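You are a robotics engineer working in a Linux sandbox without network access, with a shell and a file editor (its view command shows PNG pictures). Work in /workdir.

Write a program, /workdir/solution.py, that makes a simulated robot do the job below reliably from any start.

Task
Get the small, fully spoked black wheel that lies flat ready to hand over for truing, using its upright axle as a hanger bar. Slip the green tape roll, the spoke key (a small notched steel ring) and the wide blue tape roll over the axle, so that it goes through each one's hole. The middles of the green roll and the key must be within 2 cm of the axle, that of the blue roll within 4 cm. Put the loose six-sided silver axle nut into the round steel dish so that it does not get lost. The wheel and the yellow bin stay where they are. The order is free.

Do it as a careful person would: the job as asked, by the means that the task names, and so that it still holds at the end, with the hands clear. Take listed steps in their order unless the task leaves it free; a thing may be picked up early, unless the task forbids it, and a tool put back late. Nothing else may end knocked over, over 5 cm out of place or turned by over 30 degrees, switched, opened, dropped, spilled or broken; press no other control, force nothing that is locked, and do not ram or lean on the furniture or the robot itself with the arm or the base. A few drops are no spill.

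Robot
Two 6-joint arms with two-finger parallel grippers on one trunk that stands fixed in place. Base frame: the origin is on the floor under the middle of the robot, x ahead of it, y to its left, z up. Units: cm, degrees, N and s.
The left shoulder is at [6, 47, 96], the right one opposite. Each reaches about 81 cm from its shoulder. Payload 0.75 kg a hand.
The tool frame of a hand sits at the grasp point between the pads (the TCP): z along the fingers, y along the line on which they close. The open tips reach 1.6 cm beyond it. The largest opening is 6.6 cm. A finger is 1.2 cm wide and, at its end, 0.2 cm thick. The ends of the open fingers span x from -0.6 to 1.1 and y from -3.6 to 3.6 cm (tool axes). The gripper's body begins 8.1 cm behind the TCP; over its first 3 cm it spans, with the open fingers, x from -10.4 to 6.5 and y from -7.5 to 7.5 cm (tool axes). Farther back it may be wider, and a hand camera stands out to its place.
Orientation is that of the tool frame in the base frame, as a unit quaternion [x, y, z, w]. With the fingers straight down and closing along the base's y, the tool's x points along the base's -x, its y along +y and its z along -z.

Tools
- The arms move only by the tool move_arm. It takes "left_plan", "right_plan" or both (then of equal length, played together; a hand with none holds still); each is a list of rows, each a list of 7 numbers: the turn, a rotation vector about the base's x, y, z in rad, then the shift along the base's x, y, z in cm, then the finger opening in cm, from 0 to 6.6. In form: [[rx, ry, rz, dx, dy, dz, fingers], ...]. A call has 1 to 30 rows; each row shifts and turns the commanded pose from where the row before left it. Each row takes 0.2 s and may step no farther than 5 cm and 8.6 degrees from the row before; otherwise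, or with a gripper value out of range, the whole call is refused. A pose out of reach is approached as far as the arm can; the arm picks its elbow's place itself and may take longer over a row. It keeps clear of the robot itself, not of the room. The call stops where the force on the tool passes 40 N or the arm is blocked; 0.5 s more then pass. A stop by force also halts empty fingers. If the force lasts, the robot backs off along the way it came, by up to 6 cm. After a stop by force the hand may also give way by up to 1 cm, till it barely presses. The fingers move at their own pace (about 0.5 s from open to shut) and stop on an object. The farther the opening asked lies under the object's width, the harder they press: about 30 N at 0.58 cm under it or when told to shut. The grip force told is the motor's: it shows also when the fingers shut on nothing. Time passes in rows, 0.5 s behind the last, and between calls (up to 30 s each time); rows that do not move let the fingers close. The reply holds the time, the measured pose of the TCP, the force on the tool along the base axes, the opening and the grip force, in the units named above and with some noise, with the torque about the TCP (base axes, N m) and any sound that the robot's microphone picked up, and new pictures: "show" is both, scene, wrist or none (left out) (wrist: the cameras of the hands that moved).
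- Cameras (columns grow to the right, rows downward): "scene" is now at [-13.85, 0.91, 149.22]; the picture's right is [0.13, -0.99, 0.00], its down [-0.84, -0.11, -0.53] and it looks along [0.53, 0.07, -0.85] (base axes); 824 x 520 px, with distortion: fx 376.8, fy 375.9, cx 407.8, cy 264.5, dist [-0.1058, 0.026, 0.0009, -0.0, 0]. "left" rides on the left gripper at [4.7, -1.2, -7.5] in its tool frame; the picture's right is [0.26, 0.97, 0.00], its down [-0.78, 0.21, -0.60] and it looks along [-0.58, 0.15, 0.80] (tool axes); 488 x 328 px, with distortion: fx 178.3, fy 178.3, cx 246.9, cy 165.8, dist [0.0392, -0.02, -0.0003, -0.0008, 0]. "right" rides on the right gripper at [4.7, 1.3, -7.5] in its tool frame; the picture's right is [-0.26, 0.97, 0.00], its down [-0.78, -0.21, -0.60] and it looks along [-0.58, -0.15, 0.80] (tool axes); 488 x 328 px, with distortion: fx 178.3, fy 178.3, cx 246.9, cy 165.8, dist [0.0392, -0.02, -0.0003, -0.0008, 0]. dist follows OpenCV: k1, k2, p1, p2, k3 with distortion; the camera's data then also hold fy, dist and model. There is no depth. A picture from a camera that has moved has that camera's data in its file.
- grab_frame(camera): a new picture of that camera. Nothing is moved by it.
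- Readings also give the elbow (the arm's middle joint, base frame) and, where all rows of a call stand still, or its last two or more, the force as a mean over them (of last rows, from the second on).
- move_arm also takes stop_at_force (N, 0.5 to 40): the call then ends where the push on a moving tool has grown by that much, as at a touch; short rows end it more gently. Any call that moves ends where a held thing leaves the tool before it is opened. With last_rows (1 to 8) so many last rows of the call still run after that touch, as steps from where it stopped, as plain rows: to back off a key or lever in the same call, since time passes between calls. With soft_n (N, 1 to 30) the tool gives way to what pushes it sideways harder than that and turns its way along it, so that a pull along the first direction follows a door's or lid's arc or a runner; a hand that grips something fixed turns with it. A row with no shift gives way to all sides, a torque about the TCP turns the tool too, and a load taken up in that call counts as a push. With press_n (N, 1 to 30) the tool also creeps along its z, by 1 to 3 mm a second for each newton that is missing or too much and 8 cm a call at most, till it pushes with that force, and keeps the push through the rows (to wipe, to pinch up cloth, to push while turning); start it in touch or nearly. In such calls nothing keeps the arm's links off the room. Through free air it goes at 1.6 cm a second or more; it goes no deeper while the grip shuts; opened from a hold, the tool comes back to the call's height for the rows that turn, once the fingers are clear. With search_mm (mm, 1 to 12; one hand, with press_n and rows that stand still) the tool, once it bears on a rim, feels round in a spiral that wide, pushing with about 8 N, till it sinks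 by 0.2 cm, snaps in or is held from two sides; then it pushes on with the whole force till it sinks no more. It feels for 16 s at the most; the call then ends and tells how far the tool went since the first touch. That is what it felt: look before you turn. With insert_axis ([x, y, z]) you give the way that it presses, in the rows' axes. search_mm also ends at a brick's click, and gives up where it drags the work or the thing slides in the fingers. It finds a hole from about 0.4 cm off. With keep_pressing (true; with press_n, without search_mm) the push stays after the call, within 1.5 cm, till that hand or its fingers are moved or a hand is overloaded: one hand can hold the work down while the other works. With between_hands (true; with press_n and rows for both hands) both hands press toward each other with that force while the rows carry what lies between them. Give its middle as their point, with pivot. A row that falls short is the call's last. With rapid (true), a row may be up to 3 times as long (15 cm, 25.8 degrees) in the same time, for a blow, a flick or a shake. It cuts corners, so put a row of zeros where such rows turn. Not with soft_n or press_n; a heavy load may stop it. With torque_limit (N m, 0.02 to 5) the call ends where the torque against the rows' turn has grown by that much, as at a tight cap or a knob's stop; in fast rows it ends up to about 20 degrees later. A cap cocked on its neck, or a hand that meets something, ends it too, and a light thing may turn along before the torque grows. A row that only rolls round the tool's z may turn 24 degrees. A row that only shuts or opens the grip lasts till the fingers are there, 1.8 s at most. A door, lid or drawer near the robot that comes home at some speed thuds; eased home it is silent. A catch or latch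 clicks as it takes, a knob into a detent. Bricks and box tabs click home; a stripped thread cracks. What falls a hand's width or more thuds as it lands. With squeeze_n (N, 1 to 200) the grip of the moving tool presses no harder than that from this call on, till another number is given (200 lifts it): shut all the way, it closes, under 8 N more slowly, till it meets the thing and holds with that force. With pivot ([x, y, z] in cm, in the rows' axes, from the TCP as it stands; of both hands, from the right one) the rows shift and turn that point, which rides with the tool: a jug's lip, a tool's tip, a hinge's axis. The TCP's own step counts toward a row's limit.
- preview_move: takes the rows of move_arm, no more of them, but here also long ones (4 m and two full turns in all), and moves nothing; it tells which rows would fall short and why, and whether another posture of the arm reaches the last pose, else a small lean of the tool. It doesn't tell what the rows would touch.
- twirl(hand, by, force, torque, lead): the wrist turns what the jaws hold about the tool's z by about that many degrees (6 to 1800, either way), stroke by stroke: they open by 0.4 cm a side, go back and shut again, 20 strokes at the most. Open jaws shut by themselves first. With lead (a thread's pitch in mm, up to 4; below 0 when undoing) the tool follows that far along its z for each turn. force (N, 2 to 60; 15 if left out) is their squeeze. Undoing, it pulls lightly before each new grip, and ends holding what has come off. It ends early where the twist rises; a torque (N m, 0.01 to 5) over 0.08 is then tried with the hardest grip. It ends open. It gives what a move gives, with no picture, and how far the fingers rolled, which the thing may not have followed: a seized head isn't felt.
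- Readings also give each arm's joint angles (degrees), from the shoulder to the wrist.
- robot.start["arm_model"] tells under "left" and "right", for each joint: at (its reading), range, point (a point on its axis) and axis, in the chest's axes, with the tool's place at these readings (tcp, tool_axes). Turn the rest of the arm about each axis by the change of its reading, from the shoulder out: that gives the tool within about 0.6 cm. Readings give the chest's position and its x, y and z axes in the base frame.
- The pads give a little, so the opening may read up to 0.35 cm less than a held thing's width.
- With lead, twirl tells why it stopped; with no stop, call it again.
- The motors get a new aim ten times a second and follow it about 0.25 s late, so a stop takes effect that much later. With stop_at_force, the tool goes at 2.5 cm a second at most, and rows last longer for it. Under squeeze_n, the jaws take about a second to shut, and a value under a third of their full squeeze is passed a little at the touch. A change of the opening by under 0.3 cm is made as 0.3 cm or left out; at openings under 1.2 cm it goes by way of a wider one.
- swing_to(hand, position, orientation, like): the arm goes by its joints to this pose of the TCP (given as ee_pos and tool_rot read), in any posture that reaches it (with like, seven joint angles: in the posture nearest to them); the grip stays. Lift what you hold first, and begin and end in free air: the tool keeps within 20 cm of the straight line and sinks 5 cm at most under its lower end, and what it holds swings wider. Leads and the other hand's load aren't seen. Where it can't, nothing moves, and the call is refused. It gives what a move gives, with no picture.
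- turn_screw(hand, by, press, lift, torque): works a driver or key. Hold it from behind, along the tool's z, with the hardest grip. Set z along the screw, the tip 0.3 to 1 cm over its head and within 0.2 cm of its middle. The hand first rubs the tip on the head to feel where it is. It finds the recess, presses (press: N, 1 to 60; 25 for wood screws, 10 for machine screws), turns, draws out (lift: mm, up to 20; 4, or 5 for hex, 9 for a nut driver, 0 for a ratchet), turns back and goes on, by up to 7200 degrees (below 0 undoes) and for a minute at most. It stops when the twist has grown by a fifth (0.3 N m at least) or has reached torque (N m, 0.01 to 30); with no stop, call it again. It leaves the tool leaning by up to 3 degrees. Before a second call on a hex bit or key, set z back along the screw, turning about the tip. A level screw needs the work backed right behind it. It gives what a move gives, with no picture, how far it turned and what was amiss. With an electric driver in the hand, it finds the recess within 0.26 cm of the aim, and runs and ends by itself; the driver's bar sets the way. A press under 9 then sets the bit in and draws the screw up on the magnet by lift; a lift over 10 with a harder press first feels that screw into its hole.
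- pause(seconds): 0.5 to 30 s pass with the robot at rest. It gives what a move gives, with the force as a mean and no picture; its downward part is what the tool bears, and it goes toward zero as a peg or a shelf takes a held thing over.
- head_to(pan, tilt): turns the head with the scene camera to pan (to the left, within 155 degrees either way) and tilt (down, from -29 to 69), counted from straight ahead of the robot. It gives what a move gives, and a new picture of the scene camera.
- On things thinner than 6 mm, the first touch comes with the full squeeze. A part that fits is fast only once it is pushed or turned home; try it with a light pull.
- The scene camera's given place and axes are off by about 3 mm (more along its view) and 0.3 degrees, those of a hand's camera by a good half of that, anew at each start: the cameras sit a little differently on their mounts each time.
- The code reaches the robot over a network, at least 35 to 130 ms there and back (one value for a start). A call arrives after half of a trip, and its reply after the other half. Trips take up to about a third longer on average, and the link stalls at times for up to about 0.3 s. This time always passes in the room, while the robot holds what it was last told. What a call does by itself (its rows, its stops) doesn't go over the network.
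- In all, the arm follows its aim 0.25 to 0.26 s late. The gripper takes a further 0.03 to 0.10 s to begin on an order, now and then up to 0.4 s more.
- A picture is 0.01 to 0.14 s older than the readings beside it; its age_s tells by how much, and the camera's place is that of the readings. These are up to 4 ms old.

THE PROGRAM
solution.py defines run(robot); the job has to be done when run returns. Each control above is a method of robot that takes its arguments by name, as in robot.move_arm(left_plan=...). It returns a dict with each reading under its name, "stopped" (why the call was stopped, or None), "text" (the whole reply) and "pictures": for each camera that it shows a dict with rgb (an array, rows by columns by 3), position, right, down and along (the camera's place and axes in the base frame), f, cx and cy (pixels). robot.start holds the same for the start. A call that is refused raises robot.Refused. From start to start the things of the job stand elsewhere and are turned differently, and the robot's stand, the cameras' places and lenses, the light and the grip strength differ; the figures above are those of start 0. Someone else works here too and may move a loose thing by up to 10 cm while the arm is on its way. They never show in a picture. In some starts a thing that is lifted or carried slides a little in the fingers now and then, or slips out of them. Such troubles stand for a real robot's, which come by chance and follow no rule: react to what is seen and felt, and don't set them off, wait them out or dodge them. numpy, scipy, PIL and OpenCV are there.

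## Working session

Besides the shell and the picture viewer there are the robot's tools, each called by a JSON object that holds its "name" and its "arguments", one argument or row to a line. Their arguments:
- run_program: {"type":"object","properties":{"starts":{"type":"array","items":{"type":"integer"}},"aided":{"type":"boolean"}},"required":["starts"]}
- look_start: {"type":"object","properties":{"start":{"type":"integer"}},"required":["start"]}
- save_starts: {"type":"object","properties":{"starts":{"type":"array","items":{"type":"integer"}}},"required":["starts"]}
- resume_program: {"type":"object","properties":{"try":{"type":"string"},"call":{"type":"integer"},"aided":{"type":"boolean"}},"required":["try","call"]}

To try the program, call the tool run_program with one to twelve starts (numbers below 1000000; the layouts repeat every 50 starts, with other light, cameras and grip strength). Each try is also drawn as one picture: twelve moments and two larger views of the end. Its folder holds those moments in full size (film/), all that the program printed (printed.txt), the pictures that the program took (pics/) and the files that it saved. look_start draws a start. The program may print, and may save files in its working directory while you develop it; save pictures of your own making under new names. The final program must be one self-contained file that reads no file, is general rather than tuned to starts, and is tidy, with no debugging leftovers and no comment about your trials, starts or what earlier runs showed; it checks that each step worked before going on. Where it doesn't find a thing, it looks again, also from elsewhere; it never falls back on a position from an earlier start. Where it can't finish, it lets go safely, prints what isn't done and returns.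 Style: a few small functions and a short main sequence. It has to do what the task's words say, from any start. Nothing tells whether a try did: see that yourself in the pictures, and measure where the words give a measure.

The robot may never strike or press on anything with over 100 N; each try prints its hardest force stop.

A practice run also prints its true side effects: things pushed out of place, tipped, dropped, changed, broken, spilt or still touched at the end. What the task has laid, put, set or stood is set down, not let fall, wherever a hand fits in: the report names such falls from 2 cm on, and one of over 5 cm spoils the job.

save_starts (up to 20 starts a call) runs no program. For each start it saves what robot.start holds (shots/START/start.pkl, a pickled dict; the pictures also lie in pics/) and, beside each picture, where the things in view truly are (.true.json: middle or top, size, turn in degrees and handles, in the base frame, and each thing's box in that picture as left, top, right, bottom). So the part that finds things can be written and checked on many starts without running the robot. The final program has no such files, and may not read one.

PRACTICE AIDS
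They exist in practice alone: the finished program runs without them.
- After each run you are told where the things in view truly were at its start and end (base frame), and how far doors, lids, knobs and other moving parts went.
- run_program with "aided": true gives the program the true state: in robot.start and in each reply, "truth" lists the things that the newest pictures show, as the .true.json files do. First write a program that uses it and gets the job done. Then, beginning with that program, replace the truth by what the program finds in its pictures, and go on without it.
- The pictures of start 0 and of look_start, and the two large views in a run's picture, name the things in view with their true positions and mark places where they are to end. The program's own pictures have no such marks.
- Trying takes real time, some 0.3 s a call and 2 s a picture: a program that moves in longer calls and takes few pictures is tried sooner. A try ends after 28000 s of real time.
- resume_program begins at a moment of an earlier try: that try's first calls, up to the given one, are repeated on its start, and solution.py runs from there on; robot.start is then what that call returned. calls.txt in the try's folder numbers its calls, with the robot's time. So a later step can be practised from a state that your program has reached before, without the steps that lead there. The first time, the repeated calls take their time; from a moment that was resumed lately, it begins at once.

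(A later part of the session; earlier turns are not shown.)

```bash
cd /workdir && ls && wc -l src/*.py devtail.py && cat build.sh
```

```text
build.sh
calib.py
carve.py
common.py
dbg.txt
dev.py
devtail.py
exp1.py
mk.sh
o.txt
obs.pkl
old
pics
reg.pkl
rim.npy
runs
shots
show.py
solution.py
src
src_v1
start0
t0.py
t_core.py
t_det.py
t_ekf.py
t_f2.py
t_fing.py
t_g.py
t_go.py
t_joint.py
t_lay.py
t_plan.py
t_reg.py
t_rim.py
t_rim2.py
t_rim3.py
t_ver.py
t_wheel.py
tools_list.py
v
views.pkl
vol.npy
x1.py
x2.py
x3.py
x4.py
xlib.py
  167 src/10_arm.py
  218 src/20_view.py
  103 src/30_find.py
  107 src/40_hand.py
  112 src/50_room.py
  286 src/60_job.py
   48 devtail.py
 1041 total
#!/bin/sh
cd /workdir; cat src/*.py > solution.py; [ "$1" = final ] || cat devtail.py >> solution.py; python3 -c "exec(open('solution.py').read())" && wc -l solution.py
```

```bash
cd /workdir && cat src/10_arm.py src/20_view.py
```

```text
from collections import namedtuple
from functools import partial
from itertools import product

import cv2
import numpy as np
from scipy.optimize import least_squares
from scipy.signal import fftconvolve
from scipy.spatial.transform import Rotation as Rot

LEDGE, WHEEL_Z, AXLE_TOP, HIGH, RIM = 78.0, 92.8, 99.9, 104.5, 20.95
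FAST, SLOW = 3.0, 0.7
TIP = np.array([0.0, 0.0, 1.58])
OPEN = 6.6
UP = np.array([0.0, 0.0, 1.0])
SIDE = {"right": 1, "left": -1}
JOINT_LOW = np.array([-175, -104, 2, -175, -105, -175.0])
JOINT_HIGH = np.array([175, 70, 178, 175, 126, 175.0])
RIM_EDGE, DISH_FLOOR = 19.62, 79.35
TOOL_FRAME = np.zeros(3), np.eye(3)
# The finger on the tool's +y side when shut: its corners, and three edges of its tip as the hand camera sees it.
FINGER_CORNERS = np.array([[-0.1, 0, 1.6], [1.0, 0, 1.6], [-0.1, 0.3, 1.6], [1.0, 0.3, 1.6],
                           [-2.7, 0.7, -5.3], [2.0, 0.7, -5.0], [-2.7, 2.7, -5.3], [2.2, 2.7, -4.6],
                           [-2.0, 0.7, -7.0], [2.0, 0.7, -7.0], [-2.0, 3.1, -7.0], [2.0, 3.1, -7.0]])
FINGER_EDGES = np.array([[[0.1, 0, 1.564], [0.75, 0, 1.56]], [[-0.85, 0.172, -0.2], [-0.323, 0.026, 1.25]],
                         [[0.753, 0.409, 1.4], [1.081, 0.976, -0.1]]])
UPPER_ARM, ARM_KINK, FOREARM, HAND = 30.59, 11.23, 30.0, 20.0


class Trouble(Exception):
    """A step did not work and has to be begun again."""


def turn(axis, degrees):
    c, s = np.cos(np.radians(degrees)), np.sin(np.radians(degrees))
    i, j = (axis + 1) % 3, (axis + 2) % 3
    m = np.eye(3)
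    m[i, i], m[i, j], m[j, i], m[j, j] = c, -s, s, c
    return m


def slanted(heading, slant):
    """Tool axes for fingers that point along a heading, slanted from straight down, camera on top."""
    return turn(2, heading) @ turn(1, 180 - slant) @ turn(2, 180)


def level(heading):
    return turn(2, heading)[:, 0]


def shoulder(side):
    return np.array([6.0, -47.0 * side, 96.0])


def forward(side, q):
    """TCP and tool axes for six joint angles."""
    waist = turn(2, side * q[0])
    fore = waist @ turn(1, q[1] + q[2] - 90)
    axes = fore @ turn(0, side * q[3]) @ turn(1, q[4]) @ turn(0, side * q[5]) @ turn(1, 90)
    elbow = shoulder(side) + UPPER_ARM * (waist @ turn(1, q[1] + ARM_KINK))[:, 2]
    return elbow + FOREARM * fore[:, 0] + HAND * axes[:, 2], axes


def inverse(side, tcp, axes, like=None):
    """Joint angles for a pose (elbow up, wrist bent down or nearest to `like`), or None out of reach."""
    wrist = tcp - HAND * axes[:, 2] - shoulder(side)
    span = np.linalg.norm(wrist)
    if not 5 < span < UPPER_ARM + FOREARM - 0.1:
        return None
    waist = np.degrees(np.arctan2(wrist[1], wrist[0]))
    rise = np.degrees(np.arcsin(wrist[2] / span))
    above, below = (np.degrees(np.arccos((a * a + span * span - b * b) / (2 * a * span)))
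                    for a, b in ((UPPER_ARM, FOREARM), (FOREARM, UPPER_ARM)))
    lift = 90 - rise - above - ARM_KINK
    m = (turn(2, waist) @ turn(1, below - rise)).T @ axes @ turn(1, -90)
    a, b, c = np.degrees([np.arctan2(m[1, 0], -m[2, 0]), np.arccos(np.clip(m[0, 0], -1, 1)),
                          np.arctan2(m[0, 1], m[0, 2])])
    ways = [np.array([side * waist, lift, 90 - lift - rise + below, side * (a + flip), bend, side * (c + flip)])
            for flip, bend in ((0, b), (180, -b))]
    ways = [(q + 180) % 360 - 180 for q in ways]
    return ways[0] if like is None else min(ways, key=lambda q: np.abs(q - like).sum())


def between(a, b, share):
    spin = Rot.from_matrix(b[1] @ a[1].T).as_rotvec()
    return a[0] + share * (b[0] - a[0]), Rot.from_rotvec(share * spin).as_matrix() @ a[1]


def steps(a, b, cm, degrees):
    """Poses along the straight way from pose a to pose b."""
    angle = np.degrees(Rot.from_matrix(b[1] @ a[1].T).magnitude())
    n = int(max(1, np.ceil(np.linalg.norm(b[0] - a[0]) / cm), np.ceil(angle / degrees)))
    return [between(a, b, (i + 1) / n) for i in range(n)]


class Arm:
    """One arm. Its poses are true ones: the joint readings plus the errors that the pictures show."""

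    def __init__(self, robot, hand):
        self.robot, self.hand, self.side = robot, hand, SIDE[hand]
        self.error = np.zeros(6)
        self.lag = np.zeros((2, 6))
        self.way = np.ones(6)
        self.opening = OPEN
        self.read(robot.start)
        self.command = self.reading

    def read(self, reply):
        self.reply = reply
        self.reading = (np.array(reply[self.hand + "_ee_pos"]),
                        Rot.from_quat(reply[self.hand + "_tool_rot"]).as_matrix())
        self.q = inverse(self.side, *self.reading, like=np.delete(reply[self.hand + "_joint angles"], 2))
        self.width = reply[self.hand + "_width"]

    def pose(self):
        return forward(self.side, self.q + self.error[:6])

    def trail(self, q, way):
        """How far each joint stays behind its command while it turns this way."""
        tcp, axes = forward(self.side, q)
        reach = np.linalg.norm((tcp - 0.7 * HAND * axes[:, 2] - shoulder(self.side))[:2])
        rising = np.array([-0.12, 0.2, -0.05, -0.35, -0.25, -0.15]) + self.lag[0]
        falling = np.array([0.13, 0.35 + 0.043 * reach, 0.75, -0.05, 0.12, 0.12]) + self.lag[1]
        return np.where(way > 0, rising, falling)

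    def play(self, commands, rest, **options):
        rows, last = [], self.command
        for command in commands:
            for pose in steps(last, command, 4.9, 8.4):
                rows.append([*Rot.from_matrix(pose[1] @ last[1].T).as_rotvec(), *(pose[0] - last[0]), self.opening])
                last = pose
        rows = np.array(rows + [[0, 0, 0, 0, 0, 0, self.opening]] * rest, float).tolist()
        self.command = last
        for i in range(0, len(rows), 30):
            self.read(self.robot.move_arm(**{self.hand + "_plan": rows[i:i + 30]}, **options))
            if self.reply["stopped"]:
                self.command = self.reading
                raise Trouble(f"{self.hand} arm stopped: {self.reply['stopped']}")

    def follow(self, goal, pace, rest=1):
        """Go to a pose in a straight line at `pace` cm a row, commanding each joint ahead by its friction."""
        q, commands = self.q, []
        for pose in steps(self.pose(), goal, pace, 2 * pace):
            wanted = inverse(self.side, *pose, like=q + self.error[:6])
            if wanted is None:
                raise Trouble(f"the {self.hand} arm cannot reach {pose[0].round()}")
            step = wanted - self.error[:6] - q
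            q, self.way = q + step, np.where(np.abs(step) > 0.03, np.sign(step), self.way)
            commands.append(forward(self.side, q - self.trail(q, self.way)))
        self.play(commands, rest)
        self.lag[(self.way < 0).astype(int), range(6)] += np.clip(self.q - q, -0.5, 0.5) * [.2, .4, .2, .15, .15, .15]

    def settle(self, goal, within, pace=0.5):
        for _ in range(4):
            if np.abs(self.pose()[0] - goal[0]).max() > within:
                self.follow(goal, pace)

    def grip(self, opening):
        self.opening = opening
        self.play([], 4)

    def swing(self, tcp, axes):
        q = inverse(self.side, tcp, axes) - self.error[:6]
        self.command = forward(self.side, q)
        self.read(self.robot.swing_to(hand=self.hand, position=self.command[0].tolist(),
                                      orientation=Rot.from_matrix(self.command[1]).as_quat().tolist(),
                                      like=np.insert(q, 2, 0).tolist()))


# ---------------------------------------------------------------- pictures

class View:
    """A picture together with its camera's place."""

    def __init__(self, picture):
        self.rgb = np.asarray(picture["rgb"], np.float32)
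        self.position = np.array(picture["position"], float)
        self.axes = np.array([picture["right"], picture["down"], picture["along"]], float)
        self.lens = np.array([[picture["f"], 0, picture["cx"]],
                              [0, picture.get("fy", picture["f"]), picture["cy"]], [0, 0, 1.0]])
        self.dist = np.array(picture.get("dist", np.zeros(5)), float)
        self.free = np.ones(self.rgb.shape[:2], np.float32)

    def ride_on(self, reading):
        """Tie a hand camera to its tool frame."""
        self.mount = reading[1].T @ (self.position - reading[0]), self.axes @ reading[1]

    def put(self, pose, shift):
        """Place a hand camera for this pose of its tool and this shift on its mount."""
        self.position, self.axes = pose[0] + pose[1] @ (self.mount[0] + shift), self.mount[1] @ pose[1].T
        return self

    def hide(self, corners):
        hidden = cv2.fillConvexPoly(0 * self.free, cv2.convexHull(self.pixels(corners, np.inf).astype(np.int32)), 1)
        self.free *= 1 - cv2.dilate(hidden, disc(2))

    def pixels(self, points, field=3.0):
        c = (points - self.position) @ self.axes.T
        x, y = (c[..., i] / np.maximum(c[..., 2], 1e-3) for i in (0, 1))
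        rr = np.minimum(x * x + y * y, 3.0)
        k1, k2, p1, p2, k3 = self.dist
        bend = 1 + rr * (k1 + rr * (k2 + rr * k3))
        bent = np.stack([x * bend + 2 * p1 * x * y + p2 * (rr + 2 * x * x),
                         y * bend + 2 * p2 * x * y + p1 * (rr + 2 * y * y)], -1)
        return np.where(rr[..., None] < field, bent * np.diag(self.lens)[:2] + self.lens[:2, 2], -50.0)

    def on_plane(self, pixels, z):
        rays = cv2.undistortPoints(np.reshape(pixels, (-1, 1, 2)).astype(float), self.lens, self.dist)[:, 0]
        rays = np.c_[rays, np.ones(len(rays))] @ self.axes
        return self.position + rays * (z - self.position[2]) / rays[:, 2:]

    def sample(self, points):
        """Colours at a two-dimensional array of points, and whether they are in sight."""
        at = self.pixels(points).astype(np.float32)
        return (cv2.remap(self.rgb, at, None, cv2.INTER_CUBIC, borderMode=cv2.BORDER_REPLICATE).clip(1, 255),
                cv2.remap(self.free, at, None, cv2.INTER_LINEAR) > 0.99)

    def off_axle(self, points, wheel):
        """How far from the axle the line of sight to each point passes the wheel's plane."""
        share = (WHEEL_Z - points[..., 2:]) / (self.position[2] - points[..., 2:])
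        passing = np.linalg.norm((points + share * (self.position - points) - wheel)[..., :2], axis=-1)
        return np.where(self.position[2] > WHEEL_Z - 2, passing, 99.0)


def grid(middle, half_x, half_y, cell):
    x, y = np.meshgrid(np.arange(-round(half_x / cell), round(half_x / cell) + 1) * cell,
                       np.arange(-round(half_y / cell), round(half_y / cell) + 1) * cell, indexing="ij")
    return np.stack([x, y, 0 * x], -1) + middle


def blur(image, sigma, weight=None):
    if weight is None:
        return cv2.GaussianBlur(image.astype(np.float32), (0, 0), sigma)
    return blur(image * weight, sigma) / (blur(weight, sigma) + 1e-4)


def shade(rgb):
    return np.log(rgb.mean(-1) + 8)


def tint(rgb):
    """Red, green and blue against their mean, free of brightness."""
    logs = np.log(rgb + 12)
    return logs - logs.mean(-1, keepdims=True)


def disc(radius):
    return cv2.getStructuringElement(cv2.MORPH_ELLIPSE, (2 * radius + 1, 2 * radius + 1))


def summit(three):
    """Where the top lies between three samples, counted from the middle one."""
    a, b, c = three
    return np.clip(0.5 * (a - c) / np.minimum(a - 2 * b + c, -1e-6), -0.5, 0.5)


def refine(misfit, start, guess, spread):
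    """Weigh measurements against a guess with the covariance `spread`. Outliers count little."""
    root = np.linalg.inv(np.linalg.cholesky(spread))
    fit = least_squares(lambda x: np.r_[np.arcsinh(misfit(x + guess)), root @ x], start - guess, method="lm",
                        max_nfev=40 * len(guess))
    return guess + fit.x, np.linalg.inv(fit.jac.T @ fit.jac)


def rises(image, free, ends, slack):
    """For strokes in pixels: the way to their left, offsets along it, and how the image rises there."""
    across = (ends[:, 1] - ends[:, 0])[:, ::-1] * [1, -1]
    across /= np.linalg.norm(across, axis=1, keepdims=True) + 1e-9
    offsets = np.arange(-slack, slack + 0.1, 0.25)
    lines = (ends.mean(1)[:, None] + offsets[:, None] * across[:, None]).astype(np.float32)
    behind, ahead = (cv2.remap(image, lines + np.float32(d * across[:, None]), None, cv2.INTER_CUBIC) for d in (-0.8, 0.8))
    seen = cv2.remap(cv2.erode(free, disc(1), borderValue=0), lines, None, cv2.INTER_LINEAR) > 0.99
    return across, offsets, (ahead - behind) * seen


def likeliest(image, free, outline, guess, spread):
    """Of many random parameters round the guess, those that put the outline on most edges."""
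    ends, root = outline(guess), np.linalg.cholesky(spread)
    across, offsets, rise = rises(image, free, ends, 30)
    votes = cv2.GaussianBlur(rise.clip(-0.05, 0.2).astype(np.float32), (25, 1), 4)
    slopes = np.array([((outline(guess + 0.1 * way) - ends).mean(1) * across).sum(1) / 0.1 for way in root.T])
    draws = np.random.default_rng(0).normal(size=(6000, len(guess))) * np.linspace(0, 2.5, 6000)[:, None]
    columns = np.clip(4 * draws @ slopes + len(offsets) / 2, 0, len(offsets) - 1).astype(int)
    return guess + root @ draws[votes[np.arange(len(ends)), columns].sum(1).argmax()]


def fit_outline(image, free, outline, guess, spread, noise=0.5):
    """Fit parameters so that `outline`, short strokes in pixels, runs where the image rises to their left.

    Gives the parameters, their covariance and the number of strokes that lie on such an edge."""
    x, fitted, hits = likeliest(image, free, outline, guess, spread), spread, 0
    for slack in (4, 2.5, 2):
        ends = outline(x)
        across, offsets, rise = rises(image, free, ends, slack)
        best = rise[:, 1:-1].argmax(1) + 1
        three = rise[np.arange(len(ends)), best + np.array([[-1], [0], [1]])]
        good = (three[1] > 0.08) & (three[1] >= three.max(0)) & (three.min(0) > 0)
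        if good.sum() < 10:
            return guess, spread, 0
        found = (ends.mean(1) * across).sum(1) + offsets[best] + 0.25 * summit(three)

        def misfit(x):
            return ((outline(x).mean(1) * across).sum(1) - found)[good] / noise
        x, fitted = refine(misfit, x, guess, spread)
        hits = int((np.abs(misfit(x)) < 1.5).sum())
    return x, fitted, hits


def circle(radius, strokes):
    """Strokes round a level circle; seen from above, the inside is to their left."""
    angles = np.linspace(0, 2 * np.pi, strokes, endpoint=False)[:, None] + [-0.01, 0.01]
    return radius * np.stack([np.cos(angles), np.sin(angles), 0 * angles], -1)


def tilted(points, normal):
    """Level points, leant so that they lie across this normal."""
    axis = np.cross(UP, normal)
    return points @ Rot.from_rotvec(axis / np.sinc(np.arccos(np.clip(normal[2], -1, 1)) / np.pi)).as_matrix().T


class Ledge:
    """The speckle of the concrete as the head camera sees it: a map that hand pictures are matched to."""

    CELL = 0.15

    def __init__(self, view, wheel):
        points = grid([wheel[0], wheel[1], LEDGE], 24, 90, self.CELL)
        rgb, seen = view.sample(points)
        seen &= view.off_axle(points, wheel) > RIM + 2.5
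        middle = slice(len(points) // 2 - 40, len(points) // 2 + 40)
        colour = np.median(rgb[middle][seen[middle]], 0)
        alike = (np.abs(tint(rgb) - tint(colour)).max(-1) < 0.06) & (shade(rgb) > shade(colour) - 0.35)
        rows = np.flatnonzero((alike & seen).sum(1) > 0.45 * seen.sum(1))
        rows = max(np.split(rows, np.flatnonzero(np.diff(rows) > 3) + 1), key=len)
        self.front, self.back = points[rows[[0, -1]], 0, 0]
        self.eye, self.wheel, self.points = view.position, wheel, points
        self.inside = (points[..., 0] > self.front + 0.5) & (points[..., 0] < self.back - 0.5)
        self.speckle, self.known = self.speckle_of(view, points, self.inside)

    def corrected(self, points, error):
        """Where points of the map truly lie, if the head camera is shifted and turned by `error`."""
        eye = self.eye + error[:3]
        rays = (points - self.eye) @ Rot.from_rotvec(error[3:], degrees=True).as_matrix().T
        return eye + rays * (points[..., 2:] - eye[2]) / rays[..., 2:]

    def speckle_of(self, view, points, inside):
        rgb, seen = view.sample(points)
        seen &= inside & (view.off_axle(points, self.wheel) > RIM + 2.5)
        if seen.sum() < 500:
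            return np.zeros((2,) + seen.shape, np.float32)
        light, colours = shade(rgb), tint(blur(rgb, 1.5))
        seen &= np.abs(colours - np.median(colours[seen], 0)).max(-1) < 0.07
        filled = cv2.morphologyEx(blur(light, 1), cv2.MORPH_CLOSE, disc(3))
        steep = cv2.morphologyEx(filled, cv2.MORPH_GRADIENT, disc(2)) > 0.16
        seen &= ~steep & (np.abs(filled - np.median(filled[seen] if seen.any() else 0)) < 0.5)
        known = cv2.morphologyEx(cv2.erode(seen.astype(np.float32), disc(2)), cv2.MORPH_OPEN, disc(5))
        return np.clip(blur(light, 1.2, known) - blur(light, 5, known), -0.12, 0.04) * known, known

    def matches(self, view, error, slack):
        """Pixels of a hand picture and the points of the map that they show, if up to `slack` cm off."""
        half, reach = 20, int(slack / self.CELL)
        near = np.flatnonzero(np.abs(self.points[0, :, 1] - view.position[1]) < 36)
        part = np.s_[:, near[0]:near[-1] + 1]
        points = self.points[part]
        speckle, known = self.speckle_of(view, self.corrected(points, error), self.inside[part])
        theirs, sure = (np.pad(a[part], reach) for a in (self.speckle, self.known))
        spots, scores, pairs = [], [], []
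        for i, j in product(range(half, len(points) - half, half), range(half, len(near) - half, half)):
            own = np.s_[i - half:i + half + 1, j - half:j + half + 1]
            wide = np.s_[i - half:i + half + 1 + 2 * reach, j - half:j + half + 1 + 2 * reach]
            if known[own].mean() > 0.3:
                both, a, b, area = (cv2.matchTemplate(u[wide], v[own], cv2.TM_CCORR) for u, v in (
                    (theirs, speckle), (theirs ** 2, known), (sure, speckle ** 2), (sure, known)))
                spots.append(points[own][known[own] > 0].mean(0))
                scores.append(both / np.sqrt(np.abs(a * b) + 1e-4) * (area > 400))
        if spots:
            votes = blur(sum(cv2.dilate(s, disc(3)).clip(0) ** 4 for s in scores), 2)
            window = np.hypot(*(np.indices(votes.shape).T - np.unravel_index(votes.argmax(), votes.shape)).T) < 8
        for spot, score in zip(spots, scores):
            i, j = np.unravel_index((score * window).argmax(), score.shape)
            if score[i, j] > 0.45 and 0 < min(i, j) and max(i, j) < 2 * reach:
                shift = np.array([i + summit(score[i - 1:i + 2, j]), j + summit(score[i, j - 1:j + 2])]) - reach
                pairs.append((spot, spot + np.r_[shift * self.CELL, 0]))
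        pairs = np.reshape(pairs, (-1, 2, 3))
        return view.pixels(self.corrected(pairs[:, 0], error)), pairs[:, 1]
```

```bash
cd /workdir && cat src/30_find.py src/40_hand.py
```

```text
# ---------------------------------------------------------------- finding things

def round_about(image, cell, inner, outer, waves=0):
    """At each cell, the mean of the image over a ring round it, or the size of so many waves on that ring."""
    n = int(outer / cell) + 1
    x, y = np.mgrid[-n:n + 1, -n:n + 1] * cell
    r = np.hypot(x, y)
    weight = np.clip((r - inner) / cell + 0.5 + (inner == 0), 0, 1) * np.clip((outer - r) / cell + 0.5, 0, 1)
    if waves == 0:
        return fftconvolve(image, weight / weight.sum(), "same")
    return fftconvolve(image, weight / weight.sum() * np.exp(-1j * waves * np.arctan2(y, x)), "same")


def roll_score(rgb, seen, cell, thing, channel):
    """A ring of the tape's colour, with none of it in the hole."""
    colours = tint(rgb)
    colours -= np.median(colours[seen > 0], 0).clip(-0.15, 0.15)
    strength = colours[..., channel] - np.maximum(colours[..., 0], colours[..., 3 - channel])
    coloured = np.clip(strength / 0.08 - 1, 0, 1) * seen
    core = thing.hole + 0.35
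    tape, hole, beyond = (round_about(coloured, cell, a, b) / np.maximum(round_about(seen, cell, a, b), 0.6)
                          for a, b in ((core, thing.radius), (0, core), (thing.radius, thing.radius + 1)))
    return tape - 1.5 * hole - 0.3 * beyond


def key_score(rgb, seen, cell, thing):
    """Eight dark notches, evenly spread."""
    light = shade(rgb)
    dark = cv2.morphologyEx(light, cv2.MORPH_BLACKHAT, disc(round(0.35 / cell))) * seen
    dark = np.sqrt(dark + 0.01) - 0.1
    waves = {n: np.abs(round_about(dark, cell, 1.4, 1.95, n)) for n in (0, 3, 5, 6, 8)}
    return 2 * (waves[8] - (waves[3] + waves[5] + waves[6]) / 3) / (waves[0] + 0.05)


def nut_score(rgb, seen, cell, thing):
    """A small black hole with metal all round it."""
    light = shade(rgb)
    about = np.min([np.roll(light, np.round(0.52 / cell * level(a)[:2]).astype(int), (0, 1))
                    for a in range(0, 360, 30)], 0)
    return (about - round_about(light, cell, 0, 0.22)) * cv2.erode(seen, disc(round(0.6 / cell)), borderValue=0)


def dish_score(rgb, seen, cell, thing):
    """An edge that runs along a circle of the dish's size."""
    light, seen = blur(shade(rgb), 1.0), cv2.erode(seen, disc(2))
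    slope = cv2.Sobel(light, cv2.CV_32F, 0, 1) + 1j * cv2.Sobel(light, cv2.CV_32F, 1, 0)
    ways, rim = slope ** 2 / (np.abs(slope) ** 2 + 0.3 ** 2), (cell, thing.radius - 2 * cell, thing.radius)
    return 2 * round_about(ways * seen, *rim, 2).real / np.maximum(round_about(seen, *rim), 0.5)


# `sure` is the least score of a find. A grip has the fingers' opening, how far their tips lie above the thing's
# underside, ahead of its middle and to its side, and how far they come from behind and from above.
Thing = namedtuple("Thing", "name radius hole height cell score sure grip")
Grip = namedtuple("Grip", "opening width above ahead aside back lift")
BLUE = Thing("blue tape roll", 5.6, 3.78, 2.5, 0.15, partial(roll_score, channel=2), 0.5,
             Grip(4.0, 1.8, 0.8, 0.6, 4.65, 0, 2.8))
GREEN = Thing("green tape roll", 3.1, 1.69, 1.9, 0.1, partial(roll_score, channel=1), 0.5,
              Grip(OPEN, 6.1, 0.45, 0.4, 0, 4, 0.25))
KEY = Thing("spoke key", 2.1, 1.05, 0.9, 0.08, key_score, 0.7, Grip(6.0, 4.1, 0.15, 0.4, 0, 0, 0.3))
NUT = Thing("axle nut", 0.95, 0.35, 0.9, 0.07, nut_score, 0.55, Grip(3.4, 1.4, 0.15, 0.2, 0, 0, 0.3))
DISH = Thing("steel dish", 7.5, 6.0, 4.2, 0.15, dish_score, 0.85, Grip(4.0, 0.7, 2.4, 0.6, 6.9, 0, 2.4))


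def spot(view, thing, middle, half_x, half_y):
    """The best place for the middle of the thing's top in a level field round `middle`, and its score."""
    rim = round((thing.radius + 1) / thing.cell)
    points = grid(middle, half_x + rim * thing.cell, half_y + rim * thing.cell, thing.cell)
    rgb, seen = view.sample(points)
    if seen.sum() < 50:
        return np.array(middle), 0.0
    score = thing.score(rgb, seen.astype(np.float32), thing.cell, thing)
    field = score[rim:-rim, rim:-rim]
    i, j = np.array(np.unravel_index(field.argmax(), field.shape)) + rim
    return points[i, j] + thing.cell * np.array([summit(score[i - 1:i + 2, j]), summit(score[i, j - 1:j + 2]), 0]), score[i, j]


def fit_core(view, thing, top, normal, doubt):
    """The middle of a roll's top and its normal, from the edge of its cardboard core, or None."""
    strokes = tilted(circle(thing.hole + 0.355, 60), normal)

    def outline(x):
        return view.pixels(x[:3] + strokes @ Rot.from_rotvec([*x[3:], 0]).as_matrix().T)
    x, _, hits = fit_outline(np.log(view.rgb[..., 0] + 12), view.free, outline, np.r_[top, 0, 0],
                             np.diag(np.square(doubt)))
    return (x[:3], Rot.from_rotvec([*x[3:], 0]).apply(normal)) if hits > 24 else None


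def find_wheel(view):
    """The middle of the rim that lies over the yellow bin, from the head camera, or None."""
    points = grid([45, 0, WHEEL_Z], 45, 55, 0.3)
    rgb, seen = view.sample(points)
    colours = tint(rgb)
    yellow = (colours[..., 1] - colours[..., 2] > 0.45) & (colours[..., 0] - colours[..., 1] < 0.3) & seen
    dark = cv2.morphologyEx(shade(rgb), cv2.MORPH_BLACKHAT, disc(8)).clip(0, 1) * seen
    score = round_about(dark, 0.3, RIM - 1.6, RIM) * round_about(yellow, 0.3, 0, 9).clip(0, 0.25)
    guess = points[np.unravel_index(score.argmax(), score.shape)]
    strokes = circle(RIM, 120)[:, ::-1]
    strokes[..., 2] = np.where((strokes @ ((view.position - guess) * [1, 1, 0]) > RIM ** 2), -1.5, 1.5)
    wheel, _, hits = fit_outline(shade(view.rgb), view.free, lambda x: view.pixels(x + strokes), guess,
                                 np.diag([0.5, 0.5, 1e-4]), 0.8)
    return wheel if score.max() > 0.1 and hits > 45 else None


# ---------------------------------------------------------------- an arm that sees

class Hand(Arm):
    """An arm with its camera. Each picture improves what is known of their errors.

    `error` holds those of the six joints, the head camera's shift and turn, and the wheel's x and y."""

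    DOUBT = np.r_[[2.5] * 6, [0.35] * 3, [0.3] * 3, [0.15] * 2]
    DRIFT = np.r_[[0.04] * 6, [0.0] * 6, [0.05] * 2]

    def __init__(self, robot, hand, things):
        super().__init__(robot, hand)
        self.error, self.spread = np.zeros(14), np.diag(self.DOUBT ** 2)
        self.shift, self.shift_spread = np.zeros(3), np.eye(3) * 0.2 ** 2
        self.ledge, self.matched, self.sees_rim = None, 0, False
        self.places = dict.fromkeys(things)
        self.held, self.dish_home, self.stations, self.looked_at = None, None, 0, self.q

    def wheel(self, error=None):
        error = self.error if error is None else error
        return self.ledge.corrected(self.ledge.wheel, error[6:12]) + np.r_[error[12:], 0]

    def holds(self):
        return abs(self.width - self.held.thing.grip.width) < 0.65

    def placed(self, view, error):
        return view.put(forward(self.side, self.q + error[:6]), self.shift)

    def look(self):
        """Take a picture, learn from it and note the loose things that it shows on the ledge."""
        self.play([], 1, show="wrist")
        before = self.error[6:12]
        view = self.study(self.reply["pictures"][self.hand])
        front, back = self.ledge.front, self.ledge.back
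        self.in_sight = set()
        for thing, place in self.places.items():
            if place is not None:
                self.places[thing] = self.ledge.corrected(place, self.error[6:12] - before)
            middle = [(front + back) / 2, self.wheel()[1] - 43 * self.side, LEDGE + thing.height]
            top, score = spot(view, thing, middle, (back - front) / 2 + 1, 36)
            if score > thing.sure and not (self.held and self.held.thing == thing) and not (thing == DISH and self.sees_rim):
                core = thing in (BLUE, GREEN) and fit_core(view, thing, top, UP, [0.5, 0.5, 0.02, 0.002, 0.002])
                self.places[thing] = core[0] if core else top
                self.in_sight.add(thing)
        return view

    def study(self, picture):
        view = View(picture)
        view.ride_on(self.reading)
        if self.width > OPEN - 0.05:
            self.fit_fingers(view)
        view.put(TOOL_FRAME, self.shift)
        for side in (-1, 1):
            view.hide((FINGER_CORNERS + [0, self.width / 2, 0]) * [1, side, 1])
        free = view.free.copy()
        if self.held:
            ring = self.held.top + tilted(circle(self.held.thing.radius + 0.2, 16)[:, 0], self.held.normal)
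            view.hide(np.r_[ring, ring - self.held.thing.height * self.held.normal])
        self.spread = self.spread + np.diag(self.DRIFT ** 2 + np.r_[0.005 * (self.q - self.looked_at), np.zeros(8)] ** 2)
        self.looked_at = self.q
        self.fit_ledge(view)
        self.sees_rim = self.fit_rim(view)
        view.free = free
        return self.placed(view, self.error)

    def fit_fingers(self, view):
        shares = (np.linspace(0, 1, 8)[:, None] + [-0.05, 0.05])[..., None]
        strokes = np.concatenate([a + shares * (b - a) for a, b in FINGER_EDGES]) + [0, self.width / 2, 0]
        strokes = np.concatenate([strokes, strokes[:, ::-1] * [1, -1, 1]])
        shift, spread, hits = fit_outline(view.rgb.mean(-1) / 100, view.free, lambda x: view.put(TOOL_FRAME, x).pixels(strokes),
                                          self.shift, self.shift_spread)
        self.dbg = hits
        if hits > 36:
            self.shift, self.shift_spread = shift, spread + np.eye(3) * 0.03 ** 2

    def fit_ledge(self, view):
        error, spread = self.error, self.spread
        for slack in (2, 1) if self.matched > 2 else (5, 2, 1, 1):
            pixels, points = self.ledge.matches(self.placed(view, error), error[6:12], slack)
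            self.dbg2 = (len(points), 0, 0)
            if len(points) < 5:
                return

            def misfit(e):
                return (self.placed(view, e).on_plane(pixels, LEDGE) - self.ledge.corrected(points, e[6:12]))[:, :2]
            error, spread = refine(lambda e: misfit(e).ravel() / 0.08, error, self.error, self.spread)
        hits = (np.linalg.norm(misfit(error), axis=1) < 0.15).sum()
        self.dbg2 = (len(points), int(hits), np.median(np.linalg.norm(misfit(self.error), axis=1)).round(2).item(), np.median(np.linalg.norm(misfit(error), axis=1)).round(2).item())
        if hits >= (5 if self.matched > 2 else 10) and hits > 0.6 * len(points):
            self.error, self.spread, self.matched = error, spread, self.matched + 1

    def fit_rim(self, view):
        """From over the wheel, the rim's black inner edge stands out. Tells whether it was found."""
        eye = self.placed(view, self.error).position - self.wheel()
        self.dbg3 = None
        if np.linalg.norm(eye[:2]) > 15:
            return False
        strokes = circle(RIM_EDGE, 160) - UP
        error, spread, hits = fit_outline(shade(view.rgb), view.free, lambda e: self.placed(view, e).pixels(self.wheel(e) + strokes),
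                                          self.error, self.spread, 0.7)
        self.dbg3 = hits
        if hits < (18 if self.held else 50):
            return False
        self.error, self.spread = error, spread
        return True
```

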